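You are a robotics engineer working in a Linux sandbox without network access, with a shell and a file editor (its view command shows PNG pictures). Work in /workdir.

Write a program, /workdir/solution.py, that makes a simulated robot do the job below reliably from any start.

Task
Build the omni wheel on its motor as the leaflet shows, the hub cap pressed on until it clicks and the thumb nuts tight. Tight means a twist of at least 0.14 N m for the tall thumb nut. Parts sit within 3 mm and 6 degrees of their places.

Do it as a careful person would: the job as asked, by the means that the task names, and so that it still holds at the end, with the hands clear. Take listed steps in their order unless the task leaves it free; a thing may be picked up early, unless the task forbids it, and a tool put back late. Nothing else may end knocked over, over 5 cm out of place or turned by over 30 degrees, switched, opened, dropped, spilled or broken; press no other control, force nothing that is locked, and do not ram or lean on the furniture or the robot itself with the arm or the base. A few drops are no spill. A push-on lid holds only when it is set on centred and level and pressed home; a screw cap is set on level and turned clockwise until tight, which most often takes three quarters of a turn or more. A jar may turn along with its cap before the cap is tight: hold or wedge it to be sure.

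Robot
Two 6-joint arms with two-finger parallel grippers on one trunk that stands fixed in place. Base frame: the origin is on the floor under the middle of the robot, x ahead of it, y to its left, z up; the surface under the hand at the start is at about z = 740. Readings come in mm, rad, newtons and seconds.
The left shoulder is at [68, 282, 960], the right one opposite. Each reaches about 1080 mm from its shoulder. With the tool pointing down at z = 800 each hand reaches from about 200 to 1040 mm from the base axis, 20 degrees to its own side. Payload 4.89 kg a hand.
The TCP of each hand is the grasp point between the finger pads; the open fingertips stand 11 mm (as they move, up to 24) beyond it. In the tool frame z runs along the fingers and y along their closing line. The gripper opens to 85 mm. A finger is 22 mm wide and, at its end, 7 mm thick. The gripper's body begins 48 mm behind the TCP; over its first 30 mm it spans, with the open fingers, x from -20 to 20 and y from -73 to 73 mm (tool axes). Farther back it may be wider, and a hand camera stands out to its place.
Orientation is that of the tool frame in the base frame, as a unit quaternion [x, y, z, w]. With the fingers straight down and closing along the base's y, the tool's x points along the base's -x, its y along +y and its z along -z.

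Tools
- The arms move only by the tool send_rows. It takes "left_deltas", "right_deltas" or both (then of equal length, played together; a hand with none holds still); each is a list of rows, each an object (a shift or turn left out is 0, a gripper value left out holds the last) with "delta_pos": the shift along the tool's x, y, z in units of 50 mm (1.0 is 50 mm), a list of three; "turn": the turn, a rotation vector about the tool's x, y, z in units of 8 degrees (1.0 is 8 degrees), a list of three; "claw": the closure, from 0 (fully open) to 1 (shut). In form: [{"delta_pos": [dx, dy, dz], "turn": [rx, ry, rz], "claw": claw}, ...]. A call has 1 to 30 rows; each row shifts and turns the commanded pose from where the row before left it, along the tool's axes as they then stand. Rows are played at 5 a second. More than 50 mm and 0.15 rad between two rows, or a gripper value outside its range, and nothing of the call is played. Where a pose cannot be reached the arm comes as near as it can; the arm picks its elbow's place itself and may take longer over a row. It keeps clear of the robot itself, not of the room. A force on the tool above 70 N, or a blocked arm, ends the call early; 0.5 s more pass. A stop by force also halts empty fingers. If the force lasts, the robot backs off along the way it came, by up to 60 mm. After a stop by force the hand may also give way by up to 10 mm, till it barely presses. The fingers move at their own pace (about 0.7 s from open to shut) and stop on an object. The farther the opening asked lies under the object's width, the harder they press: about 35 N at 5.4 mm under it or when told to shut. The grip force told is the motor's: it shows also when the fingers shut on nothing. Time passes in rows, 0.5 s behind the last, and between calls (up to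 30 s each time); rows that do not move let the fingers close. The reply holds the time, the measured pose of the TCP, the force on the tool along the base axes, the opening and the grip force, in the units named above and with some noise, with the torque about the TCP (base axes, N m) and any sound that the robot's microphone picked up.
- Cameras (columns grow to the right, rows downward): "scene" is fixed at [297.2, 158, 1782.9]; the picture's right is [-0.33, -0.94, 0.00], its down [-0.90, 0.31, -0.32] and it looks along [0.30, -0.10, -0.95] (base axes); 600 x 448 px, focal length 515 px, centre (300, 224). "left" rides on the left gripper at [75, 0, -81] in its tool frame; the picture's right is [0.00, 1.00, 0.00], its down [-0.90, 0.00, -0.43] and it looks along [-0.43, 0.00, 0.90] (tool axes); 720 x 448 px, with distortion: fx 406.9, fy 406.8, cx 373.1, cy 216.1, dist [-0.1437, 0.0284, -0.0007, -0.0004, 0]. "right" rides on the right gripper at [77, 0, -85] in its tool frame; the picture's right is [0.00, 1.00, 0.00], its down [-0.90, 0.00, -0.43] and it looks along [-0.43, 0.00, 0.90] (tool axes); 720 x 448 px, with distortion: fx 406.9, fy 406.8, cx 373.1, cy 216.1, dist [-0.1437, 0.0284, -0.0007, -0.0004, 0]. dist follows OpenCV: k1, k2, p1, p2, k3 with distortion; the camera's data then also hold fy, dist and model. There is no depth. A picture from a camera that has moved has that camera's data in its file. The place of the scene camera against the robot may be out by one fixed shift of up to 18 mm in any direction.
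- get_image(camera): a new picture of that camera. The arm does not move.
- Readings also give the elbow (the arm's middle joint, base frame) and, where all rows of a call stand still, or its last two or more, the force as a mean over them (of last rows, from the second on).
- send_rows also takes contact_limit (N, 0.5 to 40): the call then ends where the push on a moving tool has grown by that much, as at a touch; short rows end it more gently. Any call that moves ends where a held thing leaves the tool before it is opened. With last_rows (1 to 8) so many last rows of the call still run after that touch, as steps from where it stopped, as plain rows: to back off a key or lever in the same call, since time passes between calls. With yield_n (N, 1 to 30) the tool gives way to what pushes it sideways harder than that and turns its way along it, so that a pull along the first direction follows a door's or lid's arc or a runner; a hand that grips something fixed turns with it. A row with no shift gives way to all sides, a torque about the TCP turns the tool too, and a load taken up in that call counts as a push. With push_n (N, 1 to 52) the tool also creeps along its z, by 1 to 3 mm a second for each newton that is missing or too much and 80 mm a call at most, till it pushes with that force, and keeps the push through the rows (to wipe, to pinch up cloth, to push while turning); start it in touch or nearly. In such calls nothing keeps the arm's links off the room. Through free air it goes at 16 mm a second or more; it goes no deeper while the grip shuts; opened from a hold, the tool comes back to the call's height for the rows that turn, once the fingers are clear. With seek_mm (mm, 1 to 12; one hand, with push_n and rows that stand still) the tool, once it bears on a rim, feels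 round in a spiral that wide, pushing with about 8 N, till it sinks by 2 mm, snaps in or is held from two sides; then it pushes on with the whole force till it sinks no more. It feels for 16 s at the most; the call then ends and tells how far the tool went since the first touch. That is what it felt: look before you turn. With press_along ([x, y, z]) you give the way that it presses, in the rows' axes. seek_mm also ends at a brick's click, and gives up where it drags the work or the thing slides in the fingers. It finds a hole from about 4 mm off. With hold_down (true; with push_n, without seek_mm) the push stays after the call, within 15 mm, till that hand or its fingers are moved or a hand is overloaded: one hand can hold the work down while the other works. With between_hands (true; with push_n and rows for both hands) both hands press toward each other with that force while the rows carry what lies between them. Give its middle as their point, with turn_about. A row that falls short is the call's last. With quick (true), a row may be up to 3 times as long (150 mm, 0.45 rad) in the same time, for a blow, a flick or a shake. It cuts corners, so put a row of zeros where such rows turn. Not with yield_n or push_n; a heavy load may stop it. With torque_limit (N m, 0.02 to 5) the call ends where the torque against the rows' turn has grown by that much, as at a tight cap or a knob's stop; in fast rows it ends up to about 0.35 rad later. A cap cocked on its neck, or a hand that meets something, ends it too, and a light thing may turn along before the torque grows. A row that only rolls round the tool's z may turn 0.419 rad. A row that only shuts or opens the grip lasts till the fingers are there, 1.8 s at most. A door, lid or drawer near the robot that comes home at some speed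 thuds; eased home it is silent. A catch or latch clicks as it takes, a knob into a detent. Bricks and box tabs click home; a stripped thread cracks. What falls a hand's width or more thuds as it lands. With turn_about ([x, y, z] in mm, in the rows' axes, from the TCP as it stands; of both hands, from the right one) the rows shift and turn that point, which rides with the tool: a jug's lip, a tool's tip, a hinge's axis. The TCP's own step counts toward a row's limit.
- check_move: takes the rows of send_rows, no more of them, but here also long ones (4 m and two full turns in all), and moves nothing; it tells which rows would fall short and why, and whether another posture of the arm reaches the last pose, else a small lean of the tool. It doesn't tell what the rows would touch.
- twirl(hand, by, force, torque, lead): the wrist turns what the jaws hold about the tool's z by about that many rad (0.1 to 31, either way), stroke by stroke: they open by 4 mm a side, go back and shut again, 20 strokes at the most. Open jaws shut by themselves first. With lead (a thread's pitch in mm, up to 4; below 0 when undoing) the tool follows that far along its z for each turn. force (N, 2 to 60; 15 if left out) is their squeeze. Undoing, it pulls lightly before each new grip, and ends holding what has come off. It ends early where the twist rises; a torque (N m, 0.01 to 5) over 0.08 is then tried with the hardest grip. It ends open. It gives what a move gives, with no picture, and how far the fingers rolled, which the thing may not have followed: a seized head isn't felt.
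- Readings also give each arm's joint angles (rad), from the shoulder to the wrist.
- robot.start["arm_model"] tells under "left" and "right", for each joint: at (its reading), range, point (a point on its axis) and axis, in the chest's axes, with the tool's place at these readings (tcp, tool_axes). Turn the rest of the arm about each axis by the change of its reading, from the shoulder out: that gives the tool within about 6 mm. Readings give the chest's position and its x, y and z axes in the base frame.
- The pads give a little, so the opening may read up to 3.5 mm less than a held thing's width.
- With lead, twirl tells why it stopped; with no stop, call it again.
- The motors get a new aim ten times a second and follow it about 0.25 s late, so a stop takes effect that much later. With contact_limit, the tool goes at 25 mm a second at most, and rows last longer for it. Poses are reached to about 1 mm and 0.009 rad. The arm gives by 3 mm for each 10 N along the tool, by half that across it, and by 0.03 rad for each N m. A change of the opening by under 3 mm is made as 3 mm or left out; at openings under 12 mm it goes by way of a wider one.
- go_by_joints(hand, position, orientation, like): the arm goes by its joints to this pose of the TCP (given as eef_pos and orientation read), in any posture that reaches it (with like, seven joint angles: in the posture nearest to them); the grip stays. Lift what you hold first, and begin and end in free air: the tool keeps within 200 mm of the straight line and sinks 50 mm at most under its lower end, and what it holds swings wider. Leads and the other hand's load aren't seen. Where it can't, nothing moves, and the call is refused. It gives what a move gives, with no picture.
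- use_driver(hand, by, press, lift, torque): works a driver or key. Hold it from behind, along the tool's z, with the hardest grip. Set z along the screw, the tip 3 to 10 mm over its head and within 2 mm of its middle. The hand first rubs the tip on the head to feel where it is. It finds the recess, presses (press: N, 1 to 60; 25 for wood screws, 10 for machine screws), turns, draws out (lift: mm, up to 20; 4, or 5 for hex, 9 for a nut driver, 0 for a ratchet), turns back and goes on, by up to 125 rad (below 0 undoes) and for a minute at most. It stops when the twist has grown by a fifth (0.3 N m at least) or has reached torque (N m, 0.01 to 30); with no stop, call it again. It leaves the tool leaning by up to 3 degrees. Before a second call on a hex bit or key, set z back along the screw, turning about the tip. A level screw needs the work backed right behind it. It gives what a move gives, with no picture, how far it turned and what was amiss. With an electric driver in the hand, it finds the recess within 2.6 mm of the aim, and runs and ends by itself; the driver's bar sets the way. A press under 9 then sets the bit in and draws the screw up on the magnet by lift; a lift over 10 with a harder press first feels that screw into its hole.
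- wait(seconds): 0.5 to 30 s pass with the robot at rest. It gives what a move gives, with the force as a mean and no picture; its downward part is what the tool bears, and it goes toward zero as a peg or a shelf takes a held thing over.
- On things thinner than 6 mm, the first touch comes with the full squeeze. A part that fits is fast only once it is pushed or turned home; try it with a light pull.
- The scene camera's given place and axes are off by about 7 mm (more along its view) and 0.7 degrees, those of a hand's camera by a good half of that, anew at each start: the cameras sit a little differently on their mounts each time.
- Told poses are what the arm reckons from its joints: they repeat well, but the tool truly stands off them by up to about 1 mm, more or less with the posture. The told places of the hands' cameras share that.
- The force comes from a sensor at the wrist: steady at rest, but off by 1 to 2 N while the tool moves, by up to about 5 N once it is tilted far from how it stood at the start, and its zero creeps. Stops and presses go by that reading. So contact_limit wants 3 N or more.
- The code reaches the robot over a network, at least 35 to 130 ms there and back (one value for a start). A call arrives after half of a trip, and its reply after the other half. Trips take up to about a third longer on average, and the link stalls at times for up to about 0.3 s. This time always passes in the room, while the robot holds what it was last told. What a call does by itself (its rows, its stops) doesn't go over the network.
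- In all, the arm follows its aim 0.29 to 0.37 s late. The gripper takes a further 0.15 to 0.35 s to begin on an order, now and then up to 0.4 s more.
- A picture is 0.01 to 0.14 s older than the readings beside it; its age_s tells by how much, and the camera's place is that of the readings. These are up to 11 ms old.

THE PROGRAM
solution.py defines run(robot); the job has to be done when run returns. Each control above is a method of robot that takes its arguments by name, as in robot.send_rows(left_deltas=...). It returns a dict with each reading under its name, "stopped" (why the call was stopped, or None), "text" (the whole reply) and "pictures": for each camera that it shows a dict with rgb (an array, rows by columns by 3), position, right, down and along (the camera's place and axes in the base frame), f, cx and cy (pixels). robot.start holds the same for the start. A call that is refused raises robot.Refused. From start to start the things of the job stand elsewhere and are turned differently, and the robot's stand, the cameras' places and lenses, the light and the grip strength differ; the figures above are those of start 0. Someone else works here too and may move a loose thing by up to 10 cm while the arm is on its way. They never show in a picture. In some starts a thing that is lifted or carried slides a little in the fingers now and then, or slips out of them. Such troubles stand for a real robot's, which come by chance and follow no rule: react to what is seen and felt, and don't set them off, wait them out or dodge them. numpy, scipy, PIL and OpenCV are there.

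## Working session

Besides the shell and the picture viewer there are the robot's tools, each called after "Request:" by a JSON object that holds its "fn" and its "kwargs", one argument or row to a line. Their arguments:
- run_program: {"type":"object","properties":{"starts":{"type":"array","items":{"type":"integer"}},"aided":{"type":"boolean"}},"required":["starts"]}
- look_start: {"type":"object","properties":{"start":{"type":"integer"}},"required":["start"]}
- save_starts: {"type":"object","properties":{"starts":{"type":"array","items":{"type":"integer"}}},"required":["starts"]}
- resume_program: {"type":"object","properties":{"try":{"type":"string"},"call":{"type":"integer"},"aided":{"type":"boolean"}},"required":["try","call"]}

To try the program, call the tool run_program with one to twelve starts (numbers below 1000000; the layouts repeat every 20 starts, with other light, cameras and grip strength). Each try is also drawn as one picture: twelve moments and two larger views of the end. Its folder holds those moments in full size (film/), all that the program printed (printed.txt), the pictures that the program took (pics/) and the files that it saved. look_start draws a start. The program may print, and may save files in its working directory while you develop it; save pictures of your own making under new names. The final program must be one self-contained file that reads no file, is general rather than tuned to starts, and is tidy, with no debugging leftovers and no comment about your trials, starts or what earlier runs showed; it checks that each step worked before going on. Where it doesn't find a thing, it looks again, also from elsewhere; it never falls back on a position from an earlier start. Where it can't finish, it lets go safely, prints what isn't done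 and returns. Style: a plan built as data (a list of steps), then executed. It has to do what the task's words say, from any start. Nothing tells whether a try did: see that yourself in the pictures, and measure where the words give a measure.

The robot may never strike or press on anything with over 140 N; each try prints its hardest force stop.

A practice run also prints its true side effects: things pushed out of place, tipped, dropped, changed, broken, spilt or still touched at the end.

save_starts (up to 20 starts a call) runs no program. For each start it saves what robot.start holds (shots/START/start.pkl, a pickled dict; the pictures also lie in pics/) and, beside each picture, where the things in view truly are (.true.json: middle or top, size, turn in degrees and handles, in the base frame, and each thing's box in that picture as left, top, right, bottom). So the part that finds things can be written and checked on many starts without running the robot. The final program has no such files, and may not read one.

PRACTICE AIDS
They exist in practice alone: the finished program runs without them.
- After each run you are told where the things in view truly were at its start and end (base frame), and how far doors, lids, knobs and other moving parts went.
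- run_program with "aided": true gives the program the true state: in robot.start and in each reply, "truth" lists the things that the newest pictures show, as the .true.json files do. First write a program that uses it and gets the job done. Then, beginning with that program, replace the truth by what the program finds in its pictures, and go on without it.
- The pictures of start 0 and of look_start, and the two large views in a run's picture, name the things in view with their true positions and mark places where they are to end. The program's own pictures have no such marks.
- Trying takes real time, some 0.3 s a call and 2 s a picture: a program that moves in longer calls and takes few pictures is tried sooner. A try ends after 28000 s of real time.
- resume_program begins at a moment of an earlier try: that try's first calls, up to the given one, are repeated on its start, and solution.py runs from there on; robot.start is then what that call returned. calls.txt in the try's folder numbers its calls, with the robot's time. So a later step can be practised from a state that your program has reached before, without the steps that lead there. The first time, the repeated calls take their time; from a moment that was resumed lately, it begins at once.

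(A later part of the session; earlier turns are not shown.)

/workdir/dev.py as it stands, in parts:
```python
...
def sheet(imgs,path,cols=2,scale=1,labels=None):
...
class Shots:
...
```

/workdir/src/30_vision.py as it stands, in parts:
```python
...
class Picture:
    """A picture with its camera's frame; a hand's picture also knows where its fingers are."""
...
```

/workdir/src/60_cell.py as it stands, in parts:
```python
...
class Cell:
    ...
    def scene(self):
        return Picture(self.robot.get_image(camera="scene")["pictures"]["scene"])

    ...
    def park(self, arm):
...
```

```bash
cd /workdir && cat src/50_arm.py src/60_cell.py src/70_skills.py debug.py main_t.py mk.sh dev.py
```

```text
# ---------------------------------------------------------------- the arms

DOWN = turn(Y, 180)
LENS = shift(76, 0, -83) @ turn(Z, 90) @ turn(X, -25.5)
OPEN = 85.0


class Trouble(Exception):
    """A try at a step went wrong; the step is begun anew from what can be seen."""


def pointing_down(point, yaw, pitch=0.0):
    """A tool frame with its camera behind the heading yaw, and the fingers swung ahead by pitch."""
    return upright(*point, yaw) @ turn(Y, -pitch) @ DOWN


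def tool_yaw(frame):
    return wrap(heading(frame[:3, 1]) - 90)


def raised(frame, rise):
    return shift(z=rise) @ frame


def between(start, goal, share):
    """A tool frame part of the way; it rolls through yaw 0, so that the wrist stays in its range."""
    yaws = tool_yaw(start), tool_yaw(goal)
    first, last = turn(Z, -yaws[0]) @ start, turn(Z, -yaws[1]) @ goal
    frame = turn(Z, np.interp(share, (0, 1), yaws)) @ nudge(first, share * gap(first, last))
    frame[:3, 3] = start[:3, 3] + share * (goal[:3, 3] - start[:3, 3])
    return frame


def row_between(start, goal):
    local = gap(np.eye(4), inverse(start) @ goal)
    return {"delta_pos": (local[:3] / 50).tolist(), "turn": (np.degrees(local[3:]) / 8).tolist()}


class Arm:
    def __init__(self, robot, readings, name):
        self.robot, self.readings, self.name = robot, readings, name
        self.base = np.add(readings["chest position"], readings["arm_model"][name]["point"][0])
        self.side = np.sign(self.base[1])
        self.bias, self.mount, self.motor = np.zeros(3), np.eye(4), None
        self.aim = self.frame
        self.parked = False

    @property
    def frame(self):
        frame = shift(*(self.readings[self.name + "_eef_pos"] + self.bias))
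        frame[:3, :3] = Rotation.from_quat(self.readings[self.name + "_orientation"]).as_matrix()
        return frame

    @property
    def width(self):
        return self.readings[self.name + "_width"]

    @property
    def force(self):
        return np.array(self.readings[self.name + "_ft_force"], float)

    def azimuth(self, point):
        return heading(np.subtract(point[:2], self.base[:2]))

    def spare(self, frame):
        """How much farther the arm could stretch at this tool frame; below 0 it is out of reach."""
        wrist = frame[:3, 3] - 242 * frame[:3, 2] - self.base
        outward = np.sqrt(max(wrist[0] ** 2 + wrist[1] ** 2 - 127 ** 2, 1.0))
        upward = -frame[2, 2]
        ahead = frame[:2, 2] @ unit(wrist[:2])
        link = 100 * unit(np.array([upward, ahead]))
        stretch = np.hypot(outward - link[0], wrist[2] - link[1])
        roll = abs(wrap(tool_yaw(frame) - self.azimuth(wrist + self.base)))
        return min(815 - stretch, stretch - 170, 150 - roll, 150 - abs(tool_yaw(frame)))

    def call(self, control, **arguments):
        reply = getattr(self.robot, control)(**arguments)
        self.readings.update(reply)
        if reply["stopped"]:
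            self.aim = self.frame
        return reply["stopped"]

    def send(self, rows, **options):
        """Plays rows; gives why they were stopped, if they were."""
        for first in range(0, len(rows), 30):
            stopped = self.call("send_rows", **{self.name + "_deltas": rows[first:first + 30]}, **options)
            if stopped:
                return stopped
        return None

    def follow(self, goals, pace, rest=0, **options):
        rows, length = [], 0.0
        for goal in goals:
            start = self.aim
            distance = np.linalg.norm(goal[:3, 3] - start[:3, 3])
            swing = abs(tool_yaw(goal) - tool_yaw(start)) + np.degrees(np.linalg.norm(goal[:3, 2] - start[:3, 2]))
            count = max(1, int(np.ceil(max(distance / pace, swing / 7.5) - 1e-6)))
            way = [between(start, goal, share) for share in np.linspace(0, 1, count + 1)]
            rows += [row_between(a, b) for a, b in zip(way, way[1:])]
            self.aim, length = goal, length + distance
        stopped = self.send(rows + [{}] * rest, **options)
        miss = gap(self.aim, self.frame)
        if np.linalg.norm(miss[:3]) > 6:
            self.aim = self.frame
        elif length > 40 and not options:
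            self.aim = nudge(self.aim, 0.5 * miss)
        return stopped

    def move(self, *goals, pace=42.0, rest=1):
        """Goes through these tool frames in free air."""
        self.parked = False
        stopped = self.follow(goals, pace, rest)
        if stopped:
            raise Trouble(stopped)
        if np.linalg.norm(gap(self.frame, goals[-1])[:3]) > 6:
            raise Trouble(f"the {self.name} arm fell short")

    def feel(self, goal, limit, pace=3.0):
        """Goes slowly to the goal; true if something pushed back with limit newtons first."""
        stopped = self.follow([goal], pace, contact_limit=limit)
        if stopped and "as much as was asked" not in stopped:
            raise Trouble(stopped)
        return bool(stopped)

    def settle(self, goal, tolerance, tries=8):
        """Nudges the tool until it reads within tolerance (mm along the goal's axes) of the goal."""
        for _ in range(tries):
            miss = gap(self.frame, goal)
            if (np.abs(miss[:3] @ goal[:3, :3]) <= tolerance).all() and np.linalg.norm(miss[3:]) < 0.008:
                return
            self.move(nudge(self.aim, 0.8 * miss))

    def grip(self, width):
        self.send([{"claw": float(np.clip(1 - width / OPEN, 0, 1))}])

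    def look(self):
        data = self.robot.get_image(camera=self.name)["pictures"][self.name]
        return Picture(data, self.frame, self.width, self.mount)

    def viewpoint(self, point, yaw, distance, slant=25.5):
        """A tool frame in reach whose camera looks at the point, as near to the wish as can be."""
        outward = self.azimuth(point)
        for way, pitch in [(yaw, slant)] + [(outward, pitch) for pitch in range(int(slant), 60, 4)]:
            frame = pointing_down((0, 0, 0), way, pitch - 25.5)
            frame[:3, 3] = point - carry(frame @ LENS, distance * Z)
            if self.spare(frame) > 5:
                return frame
        raise Trouble(f"the {self.name} hand cannot look there")


# ---------------------------------------------------------------- the work cell

FREE = (20, 20, 20, 5, 5, 10)
LEVEL = (20, 20, 20, 0.1, 0.1, 10)
WIDE = (12, 10, 8, 6, 4, 3, 2, 2, 2)


def best_fit(pictures, shape, guesses, slack, reaches=(8, 6, 4, 3, 2, 2, 2), keep=3):
    """The best borne-out frame near any of the guesses, with its agreement."""
    if len(guesses) > keep:
        guesses = [fit(pictures, shape, guess, slack, reaches[:3]) for guess in guesses]
        guesses = sorted(guesses, key=lambda guess: -agreement(pictures, shape, guess))[:keep]
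    frames = [fit(pictures, shape, guess, slack, reaches) for guess in guesses]
    return max(((frame, agreement(pictures, shape, frame)) for frame in frames), key=lambda entry: entry[1])


class Cell:
    def __init__(self, robot):
        self.robot = robot
        readings = dict(robot.start)
        self.arms = [Arm(robot, readings, name) for name in ("left", "right")]
        self.motor = None
        self.laid = {}
        self.seated = {GREEN: {}, WHITE: {}, BLUE: {}}

    def scene(self):
        return Picture(self.robot.get_image(camera="scene")["pictures"]["scene"])

    def travel(self, arm, goal, hang=25.0):
        """Up, across and down to the goal; hang is how far hand and load reach below the TCP."""
        for other in self.arms:
            if other is not arm:
                self.park(other)
        start = arm.aim
        floor = TABLE + 55
        if self.motor is None or self.passes(start, goal, self.motor, 110 + 2 * hang):
            floor = TABLE + 150
        height = max(floor + hang, min(start[2, 3], goal[2, 3]))
        way = []
        for end in (start, goal):
            top = raised(end, max(0.0, height - end[2, 3]))
            while arm.spare(top) < 4 and apart(top, end) < 120:
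                top = shift(*polar(-5, arm.azimuth(top[:3, 3]))) @ top
            way.append(top)
        arm.move(*way, goal)

    @staticmethod
    def passes(start, goal, thing, distance):
        return min(apart(between(start, goal, share), thing) for share in np.linspace(0, 1, 20)) < distance

    def park(self, arm):
        if not arm.parked:
            goal = pointing_down((400, 560 * arm.side, TABLE + 280), 0)
            top = raised(arm.aim, max(0.0, TABLE + 200 - arm.aim[2, 3]))
            while arm.spare(top) < 4 and apart(top, arm.aim) < 120:
                top = shift(*polar(-5, arm.azimuth(top[:3, 3]))) @ top
            arm.move(top, goal, pace=49)
            arm.parked = True

    def view(self, arm, point, yaw, distance, slant=25.5):
        self.travel(arm, arm.viewpoint(np.asarray(point, float), yaw, distance, slant))
        return arm.look()

    def nearest_arm(self, point):
        return min(self.arms, key=lambda arm: apart(arm.base, point))


def motor_in(picture, window):
    for guesses in spot_motor(picture, window):
        frame, share = best_fit([picture], MOTOR, guesses, LEVEL, WIDE)
        frame = fit([picture], MOTOR, frame, FREE)
        if agreement([picture], MOTOR, frame) > 0.6:
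            return frame
    return None


def hand_eye(pictures, seen):
    """The camera's offset from its told place, and the motor's frame, from several sightings."""
    local = [inverse(picture.frame) @ frame for picture, frame in zip(pictures, seen)]
    noise = np.array([0.25, 0.25, 0.3, 0.004, 0.004, 0.002])

    def unpack(values):
        return nudge(np.eye(4), values[:6]), upright(*values[6:])

    def misses(values):
        mount, motor = unpack(values)
        gaps = [gap(picture.told @ mount @ frame, motor) / noise for picture, frame in zip(pictures, local)]
        return np.r_[np.ravel(gaps), (values[8] - TABLE) / 0.3, values[:3] / 15, values[3:6] / 0.03]

    first = np.r_[np.zeros(6), seen[0][:3, 3], heading(seen[0][:3, 0])]
    return unpack(optimize.least_squares(misses, first, loss="soft_l1", x_scale="jac").x)


def reading_bias(pictures):
    """The level offset between the told camera places and the told tool places."""
    rows = np.concatenate([np.c_[picture.tool[:3, :3], np.eye(3)[:, :2]] for picture in pictures])
    offsets = np.concatenate([picture.told[:3, 3] - picture.tool[:3, 3] for picture in pictures])
    return np.r_[np.linalg.lstsq(rows, offsets, rcond=None)[0][3:], 0.0]


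def calibrate(cell, arm):
    """Learns how the hand's camera sits, and where the motor stands, by looking at it from all round."""
    if cell.motor is None:
        hints = [guesses[0] for guesses in spot_motor(cell.scene(), WORK_AREA)]
    else:
        hints = [cell.motor]
    for hint in hints:
        first = cell.view(arm, hint[:3, 3] + 45 * Z, 0, 310, 20)
        motor = motor_in(first, window_about(hint[:3, 3], 200))
        if motor is not None:
            break
    else:
        raise Trouble("the motor is not to be seen")
    pictures, seen = [first], [motor]
    for yaw, slant, distance in ((-85, 25, 235), (0, 42, 245), (85, 25, 235), (40, 12, 225)):
        picture = cell.view(arm, motor[:3, 3] + 45 * Z, -arm.side * yaw, distance, slant)
        frame = motor_in(picture, window_about(motor[:3, 3], 90))
        if frame is None:
            raise Trouble("the motor was lost from sight")
        pictures.append(picture)
        seen.append(frame @ turn(Z, 90 * np.round(wrap(heading(motor[:3, 0]) - heading(frame[:3, 0])) / 90)))
    arm.mount, motor = hand_eye(pictures, seen)
    for picture in pictures:
        picture.frame = picture.told @ arm.mount
    angle = max(range(-60, 60, 2), key=lambda angle: agreement(pictures[1:], ROTOR, motor @ turn(Z, angle), 2.0))
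    arm.motor = fit(pictures, ROTOR, motor @ turn(Z, angle), (0.02, 0.02, 0.02, 0.01, 0.01, 3), (3, 2, 2))
    bias = reading_bias(pictures)
    arm.bias, arm.aim = arm.bias + bias, shift(*bias) @ arm.aim
    cell.motor = arm.motor
    note(arm.name, "mount", arm.mount, "motor", motor, "rotor", arm.motor, "bias", bias, [agreement([p], MOTOR, motor) for p in pictures])


# ---------------------------------------------------------------- discs

def choose_grasp(arm, grasps):
    """The grasp in reach that needs the least roll away from straight out."""
    grasps = [grasp for grasp in grasps if arm.spare(grasp) > 1]
    if not grasps:
        raise Trouble(f"out of the {arm.name} arm's reach")
    return min(grasps, key=lambda grasp: abs(tool_yaw(grasp) - arm.azimuth(grasp[:3, 3])) + 30 * lean(grasp @ DOWN))


def take(cell, arm, grasp, width, opening, above=42.0):
    """Comes down on the grasp and shuts the fingers on a thing of that width."""
    arm.grip(opening)
    cell.travel(arm, raised(grasp, above))
    if arm.feel(raised(grasp, 5), 6, pace=5):
        raise Trouble("the fingers met something on their way down")
    arm.settle(raised(grasp, 5), 0.7)
    arm.feel(nudge(arm.aim, gap(raised(grasp, 5), grasp)), 6, pace=1.5)
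    note("at grasp", gap(arm.frame, grasp)[:3], arm.force)
    if abs(arm.frame[2, 3] - grasp[2, 3]) > 2:
        raise Trouble("the fingers met something on their way down")
    arm.grip(0)
    note("gripped", arm.width, arm.readings[arm.name + "_grasp_force"], arm.force)
    if not width - 4 < arm.width < width + 1.5:
        raise Trouble("the fingers did not get hold of it")
    return arm.frame


def disc_in(disc, picture, window):
    for guesses in spot_disc(disc, picture, window):
        frame, share = best_fit([picture], disc.shape, guesses, FREE)
        if share > 0.6:
            return frame
    return None


def fit_disc(cell, disc):
    hint = spot_disc(disc, cell.scene(), WORK_AREA)[0][0]
    arm = cell.nearest_arm(hint)
    picture = cell.view(arm, hint[:3, 3] + disc.face * Z, arm.azimuth(hint[:3, 3]), 230)
    frame = disc_in(disc, picture, window_about(hint[:3, 3], 180))
    note(disc.name, frame, agreement([picture], disc.shape, frame))
    height = disc.face + 1.0 + fingertip(2 * BOSS_RADIUS)
    frame = fit([picture], disc.shape, upright(*frame[:2, 3], arm.motor[2, 3], heading(frame[:3, 0])), (5, 5, .1, .05, .05, 3))
    grasp = choose_grasp(arm, [frame @ pointing_down((0, 0, height), yaw, pitch)
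                               for yaw in range(0, 360, 60) for pitch in (0, 3, 6)])
    held = inverse(take(cell, arm, grasp, 2 * BOSS_RADIUS, 50)) @ frame
    arm.move(raised(arm.aim, 15), pace=8)
    seat = min((arm.motor @ upright(0, 0, disc.level, angle) for angle in STUD_ANGLES),
               key=lambda seat: abs(tool_yaw(seat @ inverse(held)) - arm.azimuth(seat[:3, 3])))
    clear = SHAFT_TOP - disc.level
    cell.travel(arm, raised(seat, clear + 10) @ inverse(held), hang=height)
    picture = arm.look()
    frame = fit([picture], disc.shape, picture.tool @ held, FREE, WIDE)
    note("held was", held, "is", inverse(picture.tool) @ frame, agreement([picture], disc.shape, frame))
    held = inverse(picture.tool) @ frame
    goal = seat @ inverse(held)
    arm.move(raised(goal, clear + 2))
    arm.settle(raised(goal, clear + 2), (0.4, 0.4, 0.8))
    note("settled", gap(arm.frame, raised(goal, clear + 2)), arm.force)
    for drop in (4, 4, 4, 4, 4, 8, 8, 8, 8, 8, 8, 8, 8):
        left = arm.frame[2, 3] - goal[2, 3]
        hit = arm.feel(raised(arm.aim, -min(drop, left + 1)), 12, pace=2)
        note("down", gap(arm.frame, goal)[:3], arm.force, arm.readings[arm.name + "_ft_torque"], hit)
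        if hit or left < drop:
            break
    arm.look()
    arm.grip(42)
    arm.move(raised(arm.aim, clear + 20), pace=15)
    arm.grip(OPEN)
    picture = cell.view(arm, seat[:3, 3] + disc.face * Z, 0, 220)
    frame = fit([picture], disc.shape.behind([]), seat, FREE, WIDE)
    note("laid", inverse(seat) @ frame, agreement([picture], disc.shape, frame))
    cell.laid[disc] = frame


# ---------------------------------------------------------------- rollers

def lay_roller(cell, disc, pocket):
    hints = [g[0] for g in spot_rollers(cell.scene(), WORK_AREA) if apart(g[0], cell.motor) > 110]
    side = 1 if disc is GREEN else -1
    hint = max(hints, key=lambda hint: side * hint[1, 3] - 3000 * (hint[0, 3] > 850))
    arm = cell.nearest_arm(hint)
    arm.grip(OPEN)
    yaw = arm.azimuth(hint[:3, 3]) + wrap(heading(hint[:3, 2]) + 90 - arm.azimuth(hint[:3, 3]), 180)
    picture = cell.view(arm, hint[:3, 3], yaw, 190)
    guesses = min(spot_rollers(picture, window_about(hint[:3, 3], 130)), key=lambda g: apart(g[0], hint))
    frame, share = best_fit([picture], ROLLER, guesses, (9, 9, 9, 0.5, 0.5, 15))
    note("roller", frame[:3, 3], heading(frame[:3, 2]), share)
    frame = fit([picture], ROLLER, lying(*frame[:2, 3], arm.motor[2, 3] + RACK_HEIGHT, heading(frame[:3, 2])), (3, 3, .05, .1, .1, 5))
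    height = AXLE_RADIUS + 0.4 + fingertip(2 * ROLLER_HALF)
    grasp = choose_grasp(arm, [pointing_down(frame[:3, 3] + height * Z, heading(frame[:3, 2]) + side) for side in (-90, 90)])
    held = inverse(take(cell, arm, grasp, 2 * ROLLER_HALF, 48)) @ frame
    arm.move(raised(arm.aim, 15), pace=8)
    seat = cell.laid[disc] @ disc.seat(pocket)
    place = choose_grasp(arm, [pointing_down(seat[:3, 3] + height * Z, heading(seat[:3, 2]) + side) for side in (-90, 90)])
    cell.travel(arm, raised(place, 20), hang=40)
    picture = arm.look()
    frame = fit([picture], ROLLER, picture.tool @ held, (3, 3, 3, 0.5, 0.5, 2))
    note("held was", held[:3, 3], "is", (inverse(picture.tool) @ frame)[:3, 3], (inverse(picture.tool) @ frame)[:3, 2], agreement([picture], ROLLER, frame))
    held = inverse(picture.tool) @ frame
    base = cell.laid[disc]
    screens = [Screen(ROLLER, disc.seat(i)) for i in cell.seated[disc]] + [Screen(ROLLER, inverse(base) @ frame)]
    base = fit([picture], disc.shape.behind(screens), base, (2, 2, 0.5, 0.1, 0.1, 1))
    note("disc now", inverse(cell.laid[disc]) @ base, agreement([picture], disc.shape.behind(screens), base))
    seat = base @ disc.seat(pocket)
    goal = turn(Z, wrap(heading(seat[:3, 2]) - heading((place @ held)[:3, 2]), 180)) @ place
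    goal[:3, 3] = seat[:3, 3] - goal[:3, :3] @ held[:3, 3]
    over = raised(goal, NOTCH_SINK + AXLE_RADIUS + 1.5)
    arm.move(over, pace=8)
    arm.settle(over, (0.5, 0.3, 0.7))
    note("settled", gap(arm.frame, over)[:3] @ over[:3, :3])
    hit = arm.feel(raised(arm.aim, goal[2, 3] - arm.frame[2, 3]), 4, pace=1)
    note("down", gap(arm.frame, goal)[:3] @ over[:3, :3], arm.force, hit)
    arm.grip(45)
    arm.move(raised(arm.aim, 12), pace=6)
    arm.grip(OPEN)
    arm.move(raised(arm.aim, 40))
    picture = arm.look()
    frame = fit([picture], ROLLER, seat, (3, 3, 3, 3, 3, 3))
    note("seated", (inverse(base @ disc.seat(pocket)) @ frame), agreement([picture], ROLLER, frame))
    cell.seated[disc][pocket] = True


import pickle, time, traceback
np.set_printoptions(precision=2,suppress=True,linewidth=220)
DBG={'robot':None,'n':0,'shots':[], 't0':time.time()}
def note(*a):
    out=[]
    for v in a:
        if isinstance(v,np.ndarray) and v.shape==(4,4): v=np.r_[v[:3,3],Rotation.from_matrix(v[:3,:3]).as_euler('xyz',degrees=True)]
        elif isinstance(v,(list,tuple)) and len(v) and all(isinstance(x,(float,np.floating)) for x in v): v=np.array(v)
        elif isinstance(v,(float,np.floating)): v=round(float(v),2)
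        out.append(v)
    print(f"[c{DBG['n']} p{len(DBG['shots'])-1}]",*out)
class Spy:
    def __init__(s,r): s.r=r; s.start=r.start; s.Refused=r.Refused
    def __getattr__(s,name):
        f=getattr(s.r,name)
        def g(**k):
            DBG['n']+=1; rep=f(**k)
            if name!='get_image':
                snd=[l for l in rep['text'].split('\n') if not re.match(r'(time|left_|right_|chest|left joints|right joints)',l)]
                if snd: note('   >>',name,' | '.join(snd)[:330].replace('the force on the tool changed by as much as was asked; the commanded pose now lies on the row\'s line, as far along as the tool got','touch'))
            return rep
        return g
_Pinit=Picture.__init__
def _init(self,data,tool=None,width=None,mount=np.eye(4)):
    _Pinit(self,data,tool,width,mount)
    d=dict(data); d['rgb']=cv2.imencode('.png',np.asarray(data['rgb']))[1]
    DBG['shots'].append((d,tool,width,mount,DBG['n']))
Picture.__init__=_init
def dump(cell=None):
    pickle.dump(DBG['shots'],open('shots.pkl','wb'))
    print('real time',round(time.time()-DBG['t0']),'cpu',round(time.process_time()))
def run(robot):
    cell = Cell(Spy(robot))
    try:
        for arm in cell.arms: cell.park(arm)
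        for arm in cell.arms[::-1]: calibrate(cell, arm)
        fit_disc(cell, GREEN)
        for i in range(2): lay_roller(cell, GREEN, i)
    except Exception: print(traceback.format_exc())
    dump()
cd /workdir; cat src/*.py debug.py ${1:-main_t.py} > solution.py; python3 -c "import ast;ast.parse(open('solution.py').read())"; date
import glob,pickle,json,sys,time
for _f in sorted(glob.glob('/workdir/src/*.py')): exec(compile(open(_f).read(),_f,'exec'))
from PIL import Image, ImageDraw
np.set_printoptions(precision=2,suppress=True,linewidth=200)
def sheet(imgs,path,cols=2,scale=1,labels=None):
    ims=[Image.fromarray(np.ascontiguousarray(np.clip(a,0,255).astype(np.uint8))) for a in imgs]
    if scale!=1: ims=[i.resize((int(i.width*scale),int(i.height*scale)),Image.LANCZOS) for i in ims]
    w=max(i.width for i in ims);h=max(i.height for i in ims)
    out=Image.new('RGB',(w*cols,h*((len(ims)+cols-1)//cols)))
    for k,i in enumerate(ims):
        if labels: ImageDraw.Draw(i).text((3,3),str(labels[k]),fill=(255,0,255))
        out.paste(i,((k%cols)*w,(k//cols)*h))
    out.save(path)
def overlay(pic,items,size=600,pad=15,box=None):
    uv=[];col=[]
    for shape,frame in items:
        P,_,off,st=measure_edges(pic,shape,frame,2.5)
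        uv.append(pic.project(P)); col.append((np.abs(off)<1)&(st>2.5))
    uv=np.concatenate(uv); col=np.concatenate(col)
    if box is None:
        if len(uv)==0: return np.zeros((size,size,3),np.uint8)
        lo,hi=uv.min(0)-pad,uv.max(0)+pad; c=(lo+hi)/2; s=size/max(hi-lo)
    else: c=np.array(box[:2],float); s=size/box[2]
    M=np.array([[-s,0,size/2+s*c[0]],[0,-s,size/2+s*c[1]]])
    im=np.clip(cv2.warpAffine(pic.rgb,M,(size,size),flags=cv2.INTER_CUBIC),0,255).astype(np.uint8)
    for q,ok in zip(uv@M[:,:2].T+M[:,2],col):
        cv2.circle(im,(int(q[0]*16),int(q[1]*16)),18,(0,255,255) if ok else (255,0,255),-1,cv2.LINE_AA,4)
    return im
def show(T): return np.r_[T[:3,3],Rotation.from_matrix(T[:3,:3]).as_euler('xyz',degrees=True)]
def oldpic(s,w=85,mount=np.eye(4)):
    if 'tcp' not in s: return Picture(s)
    T=np.eye(4);T[:3,:3]=s['R'];T[:3,3]=s['tcp']; return Picture(s,T,s.get('width',w),mount)
def truth(s):
    seen={}
    for c in ['scene','left','right']:
        for t in json.load(open(f'/workdir/shots/{s}/pics/000_{c}.true.json'))['things']: seen[(t['name'],tuple(t['centre']))]=t
    return list(seen.values())
def startpics(s):
    d=pickle.load(open(f'/workdir/shots/{s}/start.pkl','rb')); out={}
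    for c,p in d['pictures'].items():
        if c=='scene': out[c]=Picture(p)
        else:
            T=np.eye(4);T[:3,:3]=Rotation.from_quat(d[c+'_orientation']).as_matrix();T[:3,3]=d[c+'_eef_pos']; out[c]=Picture(p,T,85)
    return out
def note(*a): print(*[show(v) if isinstance(v,np.ndarray) and v.shape==(4,4) else v for v in a])
class Shots:
    def __init__(s,run):
        import os
        d=[x for x in sorted(glob.glob('/workdir/runs/*')) if os.path.basename(x).startswith(run)][0]
        s.S=pickle.load(open(d+'/shots.pkl','rb'))
    def __len__(s): return len(s.S)
    def __getitem__(s,i):
        d,tool,w,m,n=s.S[i]; d=dict(d); d['rgb']=cv2.imdecode(d['rgb'],1); return Picture(d,tool,w,m)
```

```bash
cd /workdir && cat > t5.py <<'E'
exec(open('dev.py').read())
S=Shots('006'); print(len(S))
p=S[len(S)-1]
sheet([p.rgb,S[0].rgb],'tmp/a.png',2,1.5)
E
python3 t5.py
```

```text
12
```

View /workdir/tmp/a.png

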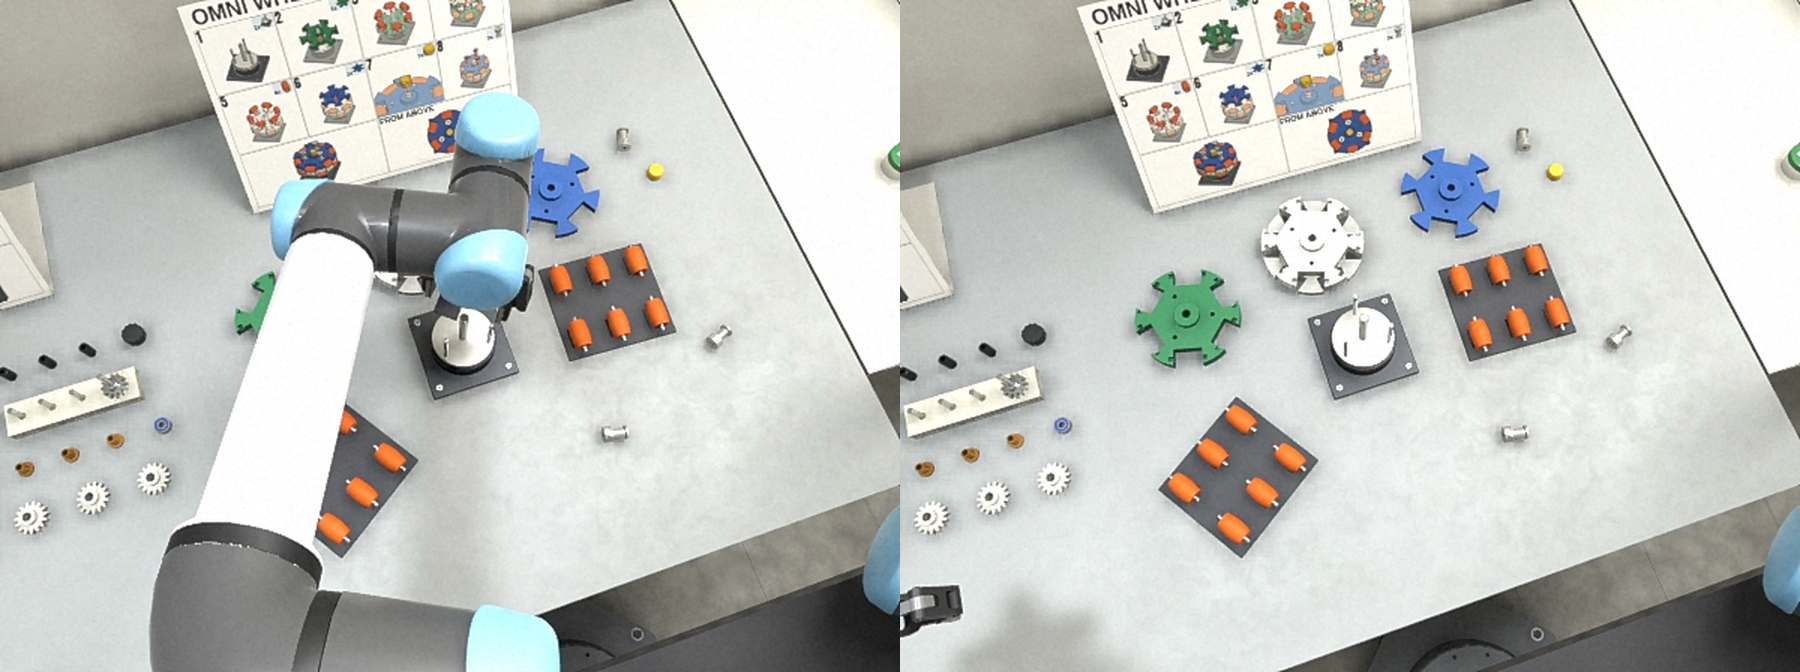

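```bash
cd /workdir && python3 - <<'E'
import re
s=open('src/60_cell.py').read()
s=s.replace('''    def scene(self):
        return Picture(self.robot.get_image(camera="scene")["pictures"]["scene"])
''','''    def scene(self, fresh=False):
        """The fixed camera's view of the table with both arms out of the way."""
        if fresh or self.overview is None:
            for arm in self.arms:
                self.park(arm)
            self.overview = Picture(self.robot.get_image(camera="scene")["pictures"]["scene"])
        return self.overview
''').replace("self.motor = None\n","self.motor, self.overview = None, None\n")
open('src/60_cell.py','w').write(s)
E
sh mk.sh
```

```text
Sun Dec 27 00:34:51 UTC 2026
```

Request:
{"fn": "run_program", "kwargs": {
  "starts": [0],
  "aided": false
}}

```text
start 0: the program ran to its end; ended at 161 s after 94 calls; force stops 0; side effects: none; picture: runs/007_start0/film.png
truly, at the start (base frame, mm): wheel disc middle [720.0, 260.0, 753.0], turned -74.0 degrees; wheel disc middle [771.0, 60.0, 758.0], turned -170.0 degrees; wheel disc middle [793.0, -162.0, 750.0], turned 180.0 degrees; wheel roller middle [420.0, 277.0, 758.0], turned 124.0 degrees; wheel roller middle [452.0, 229.0, 758.0], turned 124.0 degrees; wheel roller middle [484.0, 182.0, 758.0], turned 124.0 degrees; wheel roller middle [490.0, 324.0, 758.0], turned 124.0 degrees; wheel roller middle [522.0, 277.0, 758.0], turned 124.0 degrees; wheel roller middle [554.0, 229.0, 758.0], turned 124.0 degrees; wheel roller middle [566.0, -119.0, 758.0], turned 87.0 degrees; wheel roller middle [564.0, -176.0, 758.0], turned 87.0 degrees; wheel roller middle [561.0, -233.0, 758.0], turned 87.0 degrees; wheel roller middle [650.0, -122.0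, 758.0], turned 87.0 degrees; wheel roller middle [647.0, -179.0, 758.0], turned 87.0 degrees; wheel roller middle [645.0, -236.0, 758.0], turned 87.0 degrees; hub cap middle [776.0, -325.0, 747.0], turned 1.0 degrees
truly, at the end (base frame, mm): wheel disc middle [605.0, 40.0, 799.0], turned -90.0 degrees; wheel disc middle [771.0, 60.0, 758.0], turned -170.0 degrees; wheel disc middle [793.0, -162.0, 750.0], turned 180.0 degrees; wheel roller middle [420.0, 277.0, 758.0], turned 124.0 degrees; wheel roller middle [452.0, 230.0, 758.0], turned 124.0 degrees; wheel roller middle [484.0, 182.0, 758.0], turned 124.0 degrees; wheel roller middle [658.0, 71.0, 800.0], turned -150.0 degrees; wheel roller middle [605.0, 103.0, 800.0], turned 90.0 degrees; wheel roller middle [554.0, 229.0, 758.0], turned 124.0 degrees; wheel roller middle [566.0, -119.0, 758.0], turned 87.0 degrees; wheel roller middle [564.0, -176.0, 758.0], turned 87.0 degrees; wheel roller middle [561.0, -233.0, 758.0], turned 87.0 degrees; wheel roller middle [650.0, -122.0, 758.0], turned 87.0 degrees; wheel roller middle [647.0, -179.0, 758.0], turned 87.0 degrees; wheel roller middle [645.0, -236.0, 758.0], turned 87.0 degrees; hub cap middle [776.0, -325.0, 747.0], turned 1.0 degrees
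3  39.92 739.98   0.     0.    -0.11] rotor [604.34  39.92 739.98  -0.     0.    -0.1 ] bias [-0.68  0.01  0.  ] [0.97 0.94 0.84 0.95 0.93]
[c26 p11] green disc [719.6  260.26 739.81   0.04   0.    15.93] 0.99
[c30 p11] at grasp [-0.16  0.16 -0.63] [0.3 0.  0.6]
[c31 p11] gripped 36.1 34.8 [ 0.2 -0.2  0.2]
[c34 p12] held was [ -0.04  -0.04  41.86 179.89  -0.02 179.82] is [  0.11   0.39  41.86 179.88   0.09 179.88] 0.97
[c36 p12] settled [ 0.21 -0.26  0.05  0.   -0.    0.  ] [-0.4 -0.1 -2. ]
[c37 p12] down [  0.41  -0.16 -71.95] [ 0.3 -0.4 -1.6] [0.05 0.04 0.03] False
[c38 p12] down [  0.21  -0.26 -67.85] [ 0.  -0.3 -1.7] [0.03 0.01 0.02] False
[c39 p12] down [ -0.29  -0.36 -64.05] [ 0.2 -0.1 -1.9] [0.03 0.02 0.02] False
[c40 p12] down [  0.21  -0.16 -59.55] [ 0.  -0.7 -1.7] [0.1  0.01 0.02] False
[c41 p12] down [  0.11  -0.16 -55.65] [ 0.3 -0.2 -2.1] [0.01 0.04 0.01] False
[c42 p12] down [ -0.19  -0.06 -48.15] [ 0.2 -0.5 -1.7] [0.06 0.04 0.02] False
[c43 p12] down [  0.51  -0.46 -40.25] [ 0.1 -0.2 -1.8] [0.01 0.01 0.01] False
[c44 p12] down [  0.21  -0.56 -32.15] [ 0.2 -0.5 -1.7] [0.07 0.03 0.02] False
[c45 p12] down [  0.01  -0.76 -24.45] [ 0.1 -0.2 -1.7] [0.02 0.02 0.01] False
[c46 p12] down [  0.21  -0.66 -16.35] [-0.1 -0.6 -1.8] [ 0.08 -0.01  0.02] False
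[c47 p12] down [ 0.11 -0.56 -8.35] [-0.2 -0.2 -1.6] [ 0.02 -0.02  0.03] False
[c48 p12] down [ 0.01 -0.56 -0.25] [ 0.  -0.3 -1.5] [0.02 0.   0.01] False
[c49 p12] down [-0.09 -0.36 -0.25] [-0.1  0.   2.3] [-0.07  0.01  0.02] False
[c55 p14] laid [-0.12  0.44  0.43 -0.05  0.01 -0.01] 0.88
[c58 p15] roller [489.34 324.06 758.07] -146.07 0.96
[c62 p15] at grasp [ 0.15 -0.41 -0.55] [ 0.2 -0.3 -0.1]
[c63 p15] gripped 38.0 34.7 [ 0.3 -0.4  0.1]
[c66 p16] held was [-0.47 -0.07 26.61] is [-1.17  0.16 27.34] [ 0. -1.  0.] 0.97
[c66 p16] disc now [-0.25  0.31  0.06  0.01 -0.01 -0.  ] 0.84
[c67 p16] settled [ 0.17 -0.07 -0.1 ]
[c68 p16] down [ 0.03 -0.03 -0.6 ] [ 0.1 -0.4 -0.1] False
[c73 p17] seated [-0.23  0.42 -0.01  0.2   0.33  0.  ] 0.81
[c76 p18] roller [521.19 276.99 758.28] -146.19 0.96
[c80 p18] at grasp [-0.64  0.25 -0.35] [ 0.7 -0.6  0.6]
[c81 p18] gripped 38.0 34.7 [ 0.6 -0.3  0.7]
[c84 p19] held was [ 0.53 -0.26 26.61] is [ 0.26  0.32 26.23] [ 0.01 -1.    0.  ] 0.97
[c84 p19] disc now [-0.2  -0.29  0.06 -0.01 -0.   -0.05] 0.71
[c88 p19] settled [-0.48  0.17  0.17]
[c89 p19] down [-0.08 -0.32  0.57] [ 0.4 -0.2  2.7] False
[c94 p20] seated [-0.43 -0.73  0.06 -0.45 -0.26  0.  ] 0.97
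real time 219 cpu 8
```

View /workdir/runs/007_start0/film.png

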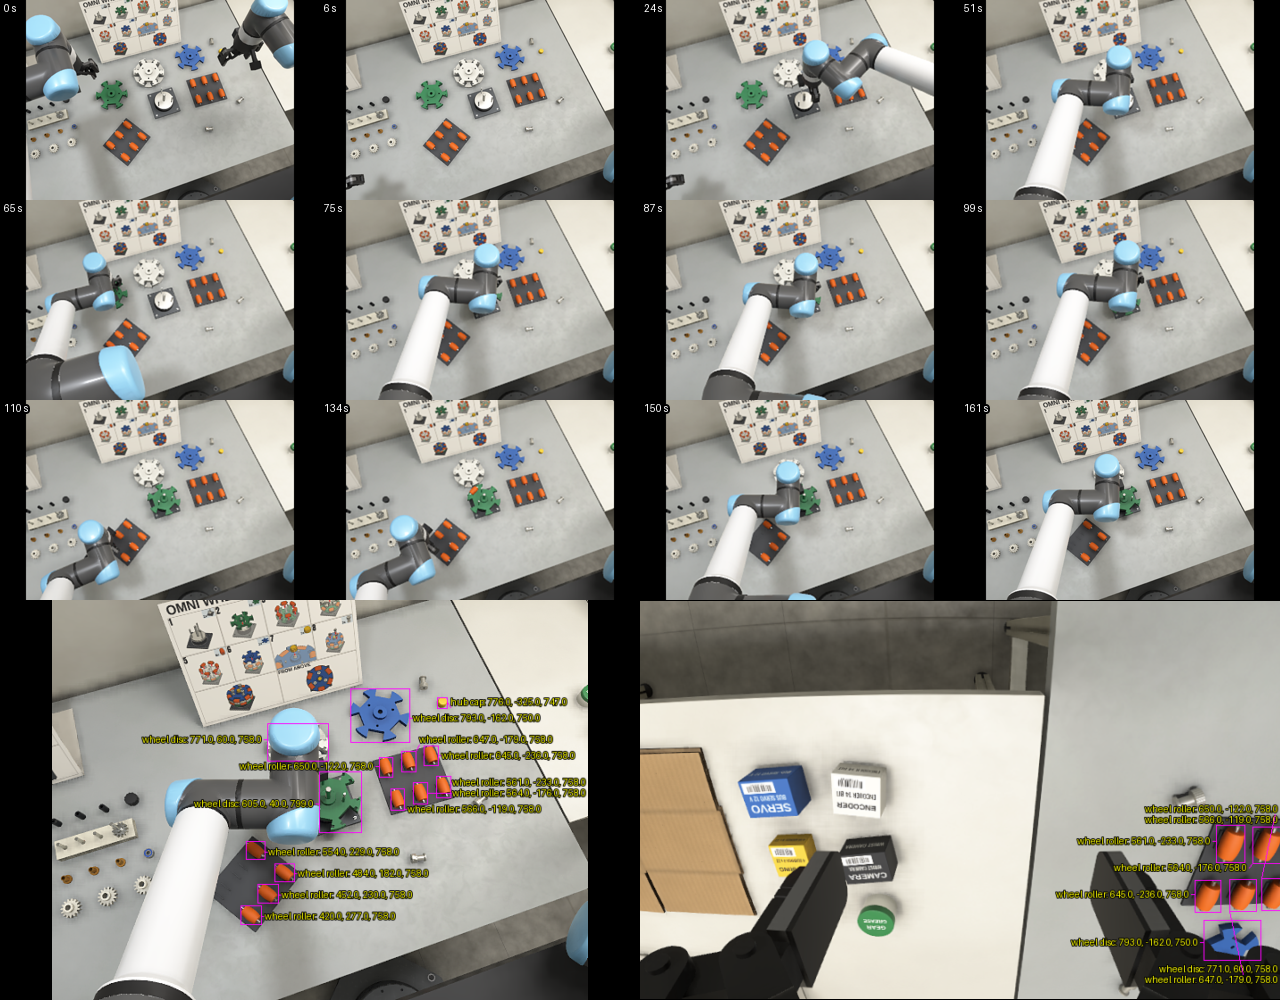

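```bash
cd /workdir && cat > t5.py <<'E'
exec(open('dev.py').read())
S=Shots('007'); print(len(S))
sheet([S[i].rgb[::-1,::-1] for i in (12,13,14,16,17,19,20,15)],'tmp/a.png',2,1.2)
E
python3 t5.py; head -5 runs/007_start0/printed.txt; cat runs/007_start0/calls.txt | cut -c1-150 | tail -40
```

```text
21
[c13 p5] right mount [ 0.16  1.2  -1.82 -0.14  0.46 -0.11] motor [604.84  40.5  739.84   0.     0.    -0.02] rotor [604.84  40.5  739.84  -0.    -0.    -0.03] bias [-0.17  0.85  0.  ] [0.97 0.98 0.83 0.88 0.95]
[c24 p10] left mount [  1.31   2.58 -13.63   0.39  -0.28   0.38] motor [604.33  39.92 739.98   0.     0.    -0.11] rotor [604.34  39.92 739.98  -0.     0.    -0.1 ] bias [-0.68  0.01  0.  ] [0.97 0.94 0.84 0.95 0.93]
[c26 p11] green disc [719.6  260.26 739.81   0.04   0.    15.93] 0.99
[c30 p11] at grasp [-0.16  0.16 -0.63] [0.3 0.  0.6]
[c31 p11] gripped 36.1 34.8 [ 0.2 -0.2  0.2]
55 100.2 s get_image
56 101.4 s send_rows
57 104.6 s send_rows
58 104.7 s get_image
59 106.3 s send_rows
60 107.9 s send_rows
61 110.2 s send_rows
62 111.8 s send_rows
63 113.8 s send_rows
64 115.2 s send_rows
65 119.9 s send_rows
66 120.0 s get_image
67 121.4 s send_rows
68 123.8 s send_rows
69 125.1 s send_rows
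70 126.5 s send_rows
71 128.0 s send_rows
72 129.2 s send_rows
73 129.3 s get_image
74 130.5 s send_rows
75 134.4 s send_rows
76 134.5 s get_image
77 136.2 s send_rows
78 137.9 s send_rows
79 140.3 s send_rows
80 141.8 s send_rows
81 143.8 s send_rows
82 145.2 s send_rows
83 148.6 s send_rows
84 148.7 s get_image
85 150.1 s send_rows
86 151.2 s send_rows
87 152.4 s send_rows
88 153.5 s send_rows
89 155.9 s send_rows
90 157.2 s send_rows
91 158.6 s send_rows
92 160.2 s send_rows
93 161.3 s send_rows
94 161.4 s get_image
```

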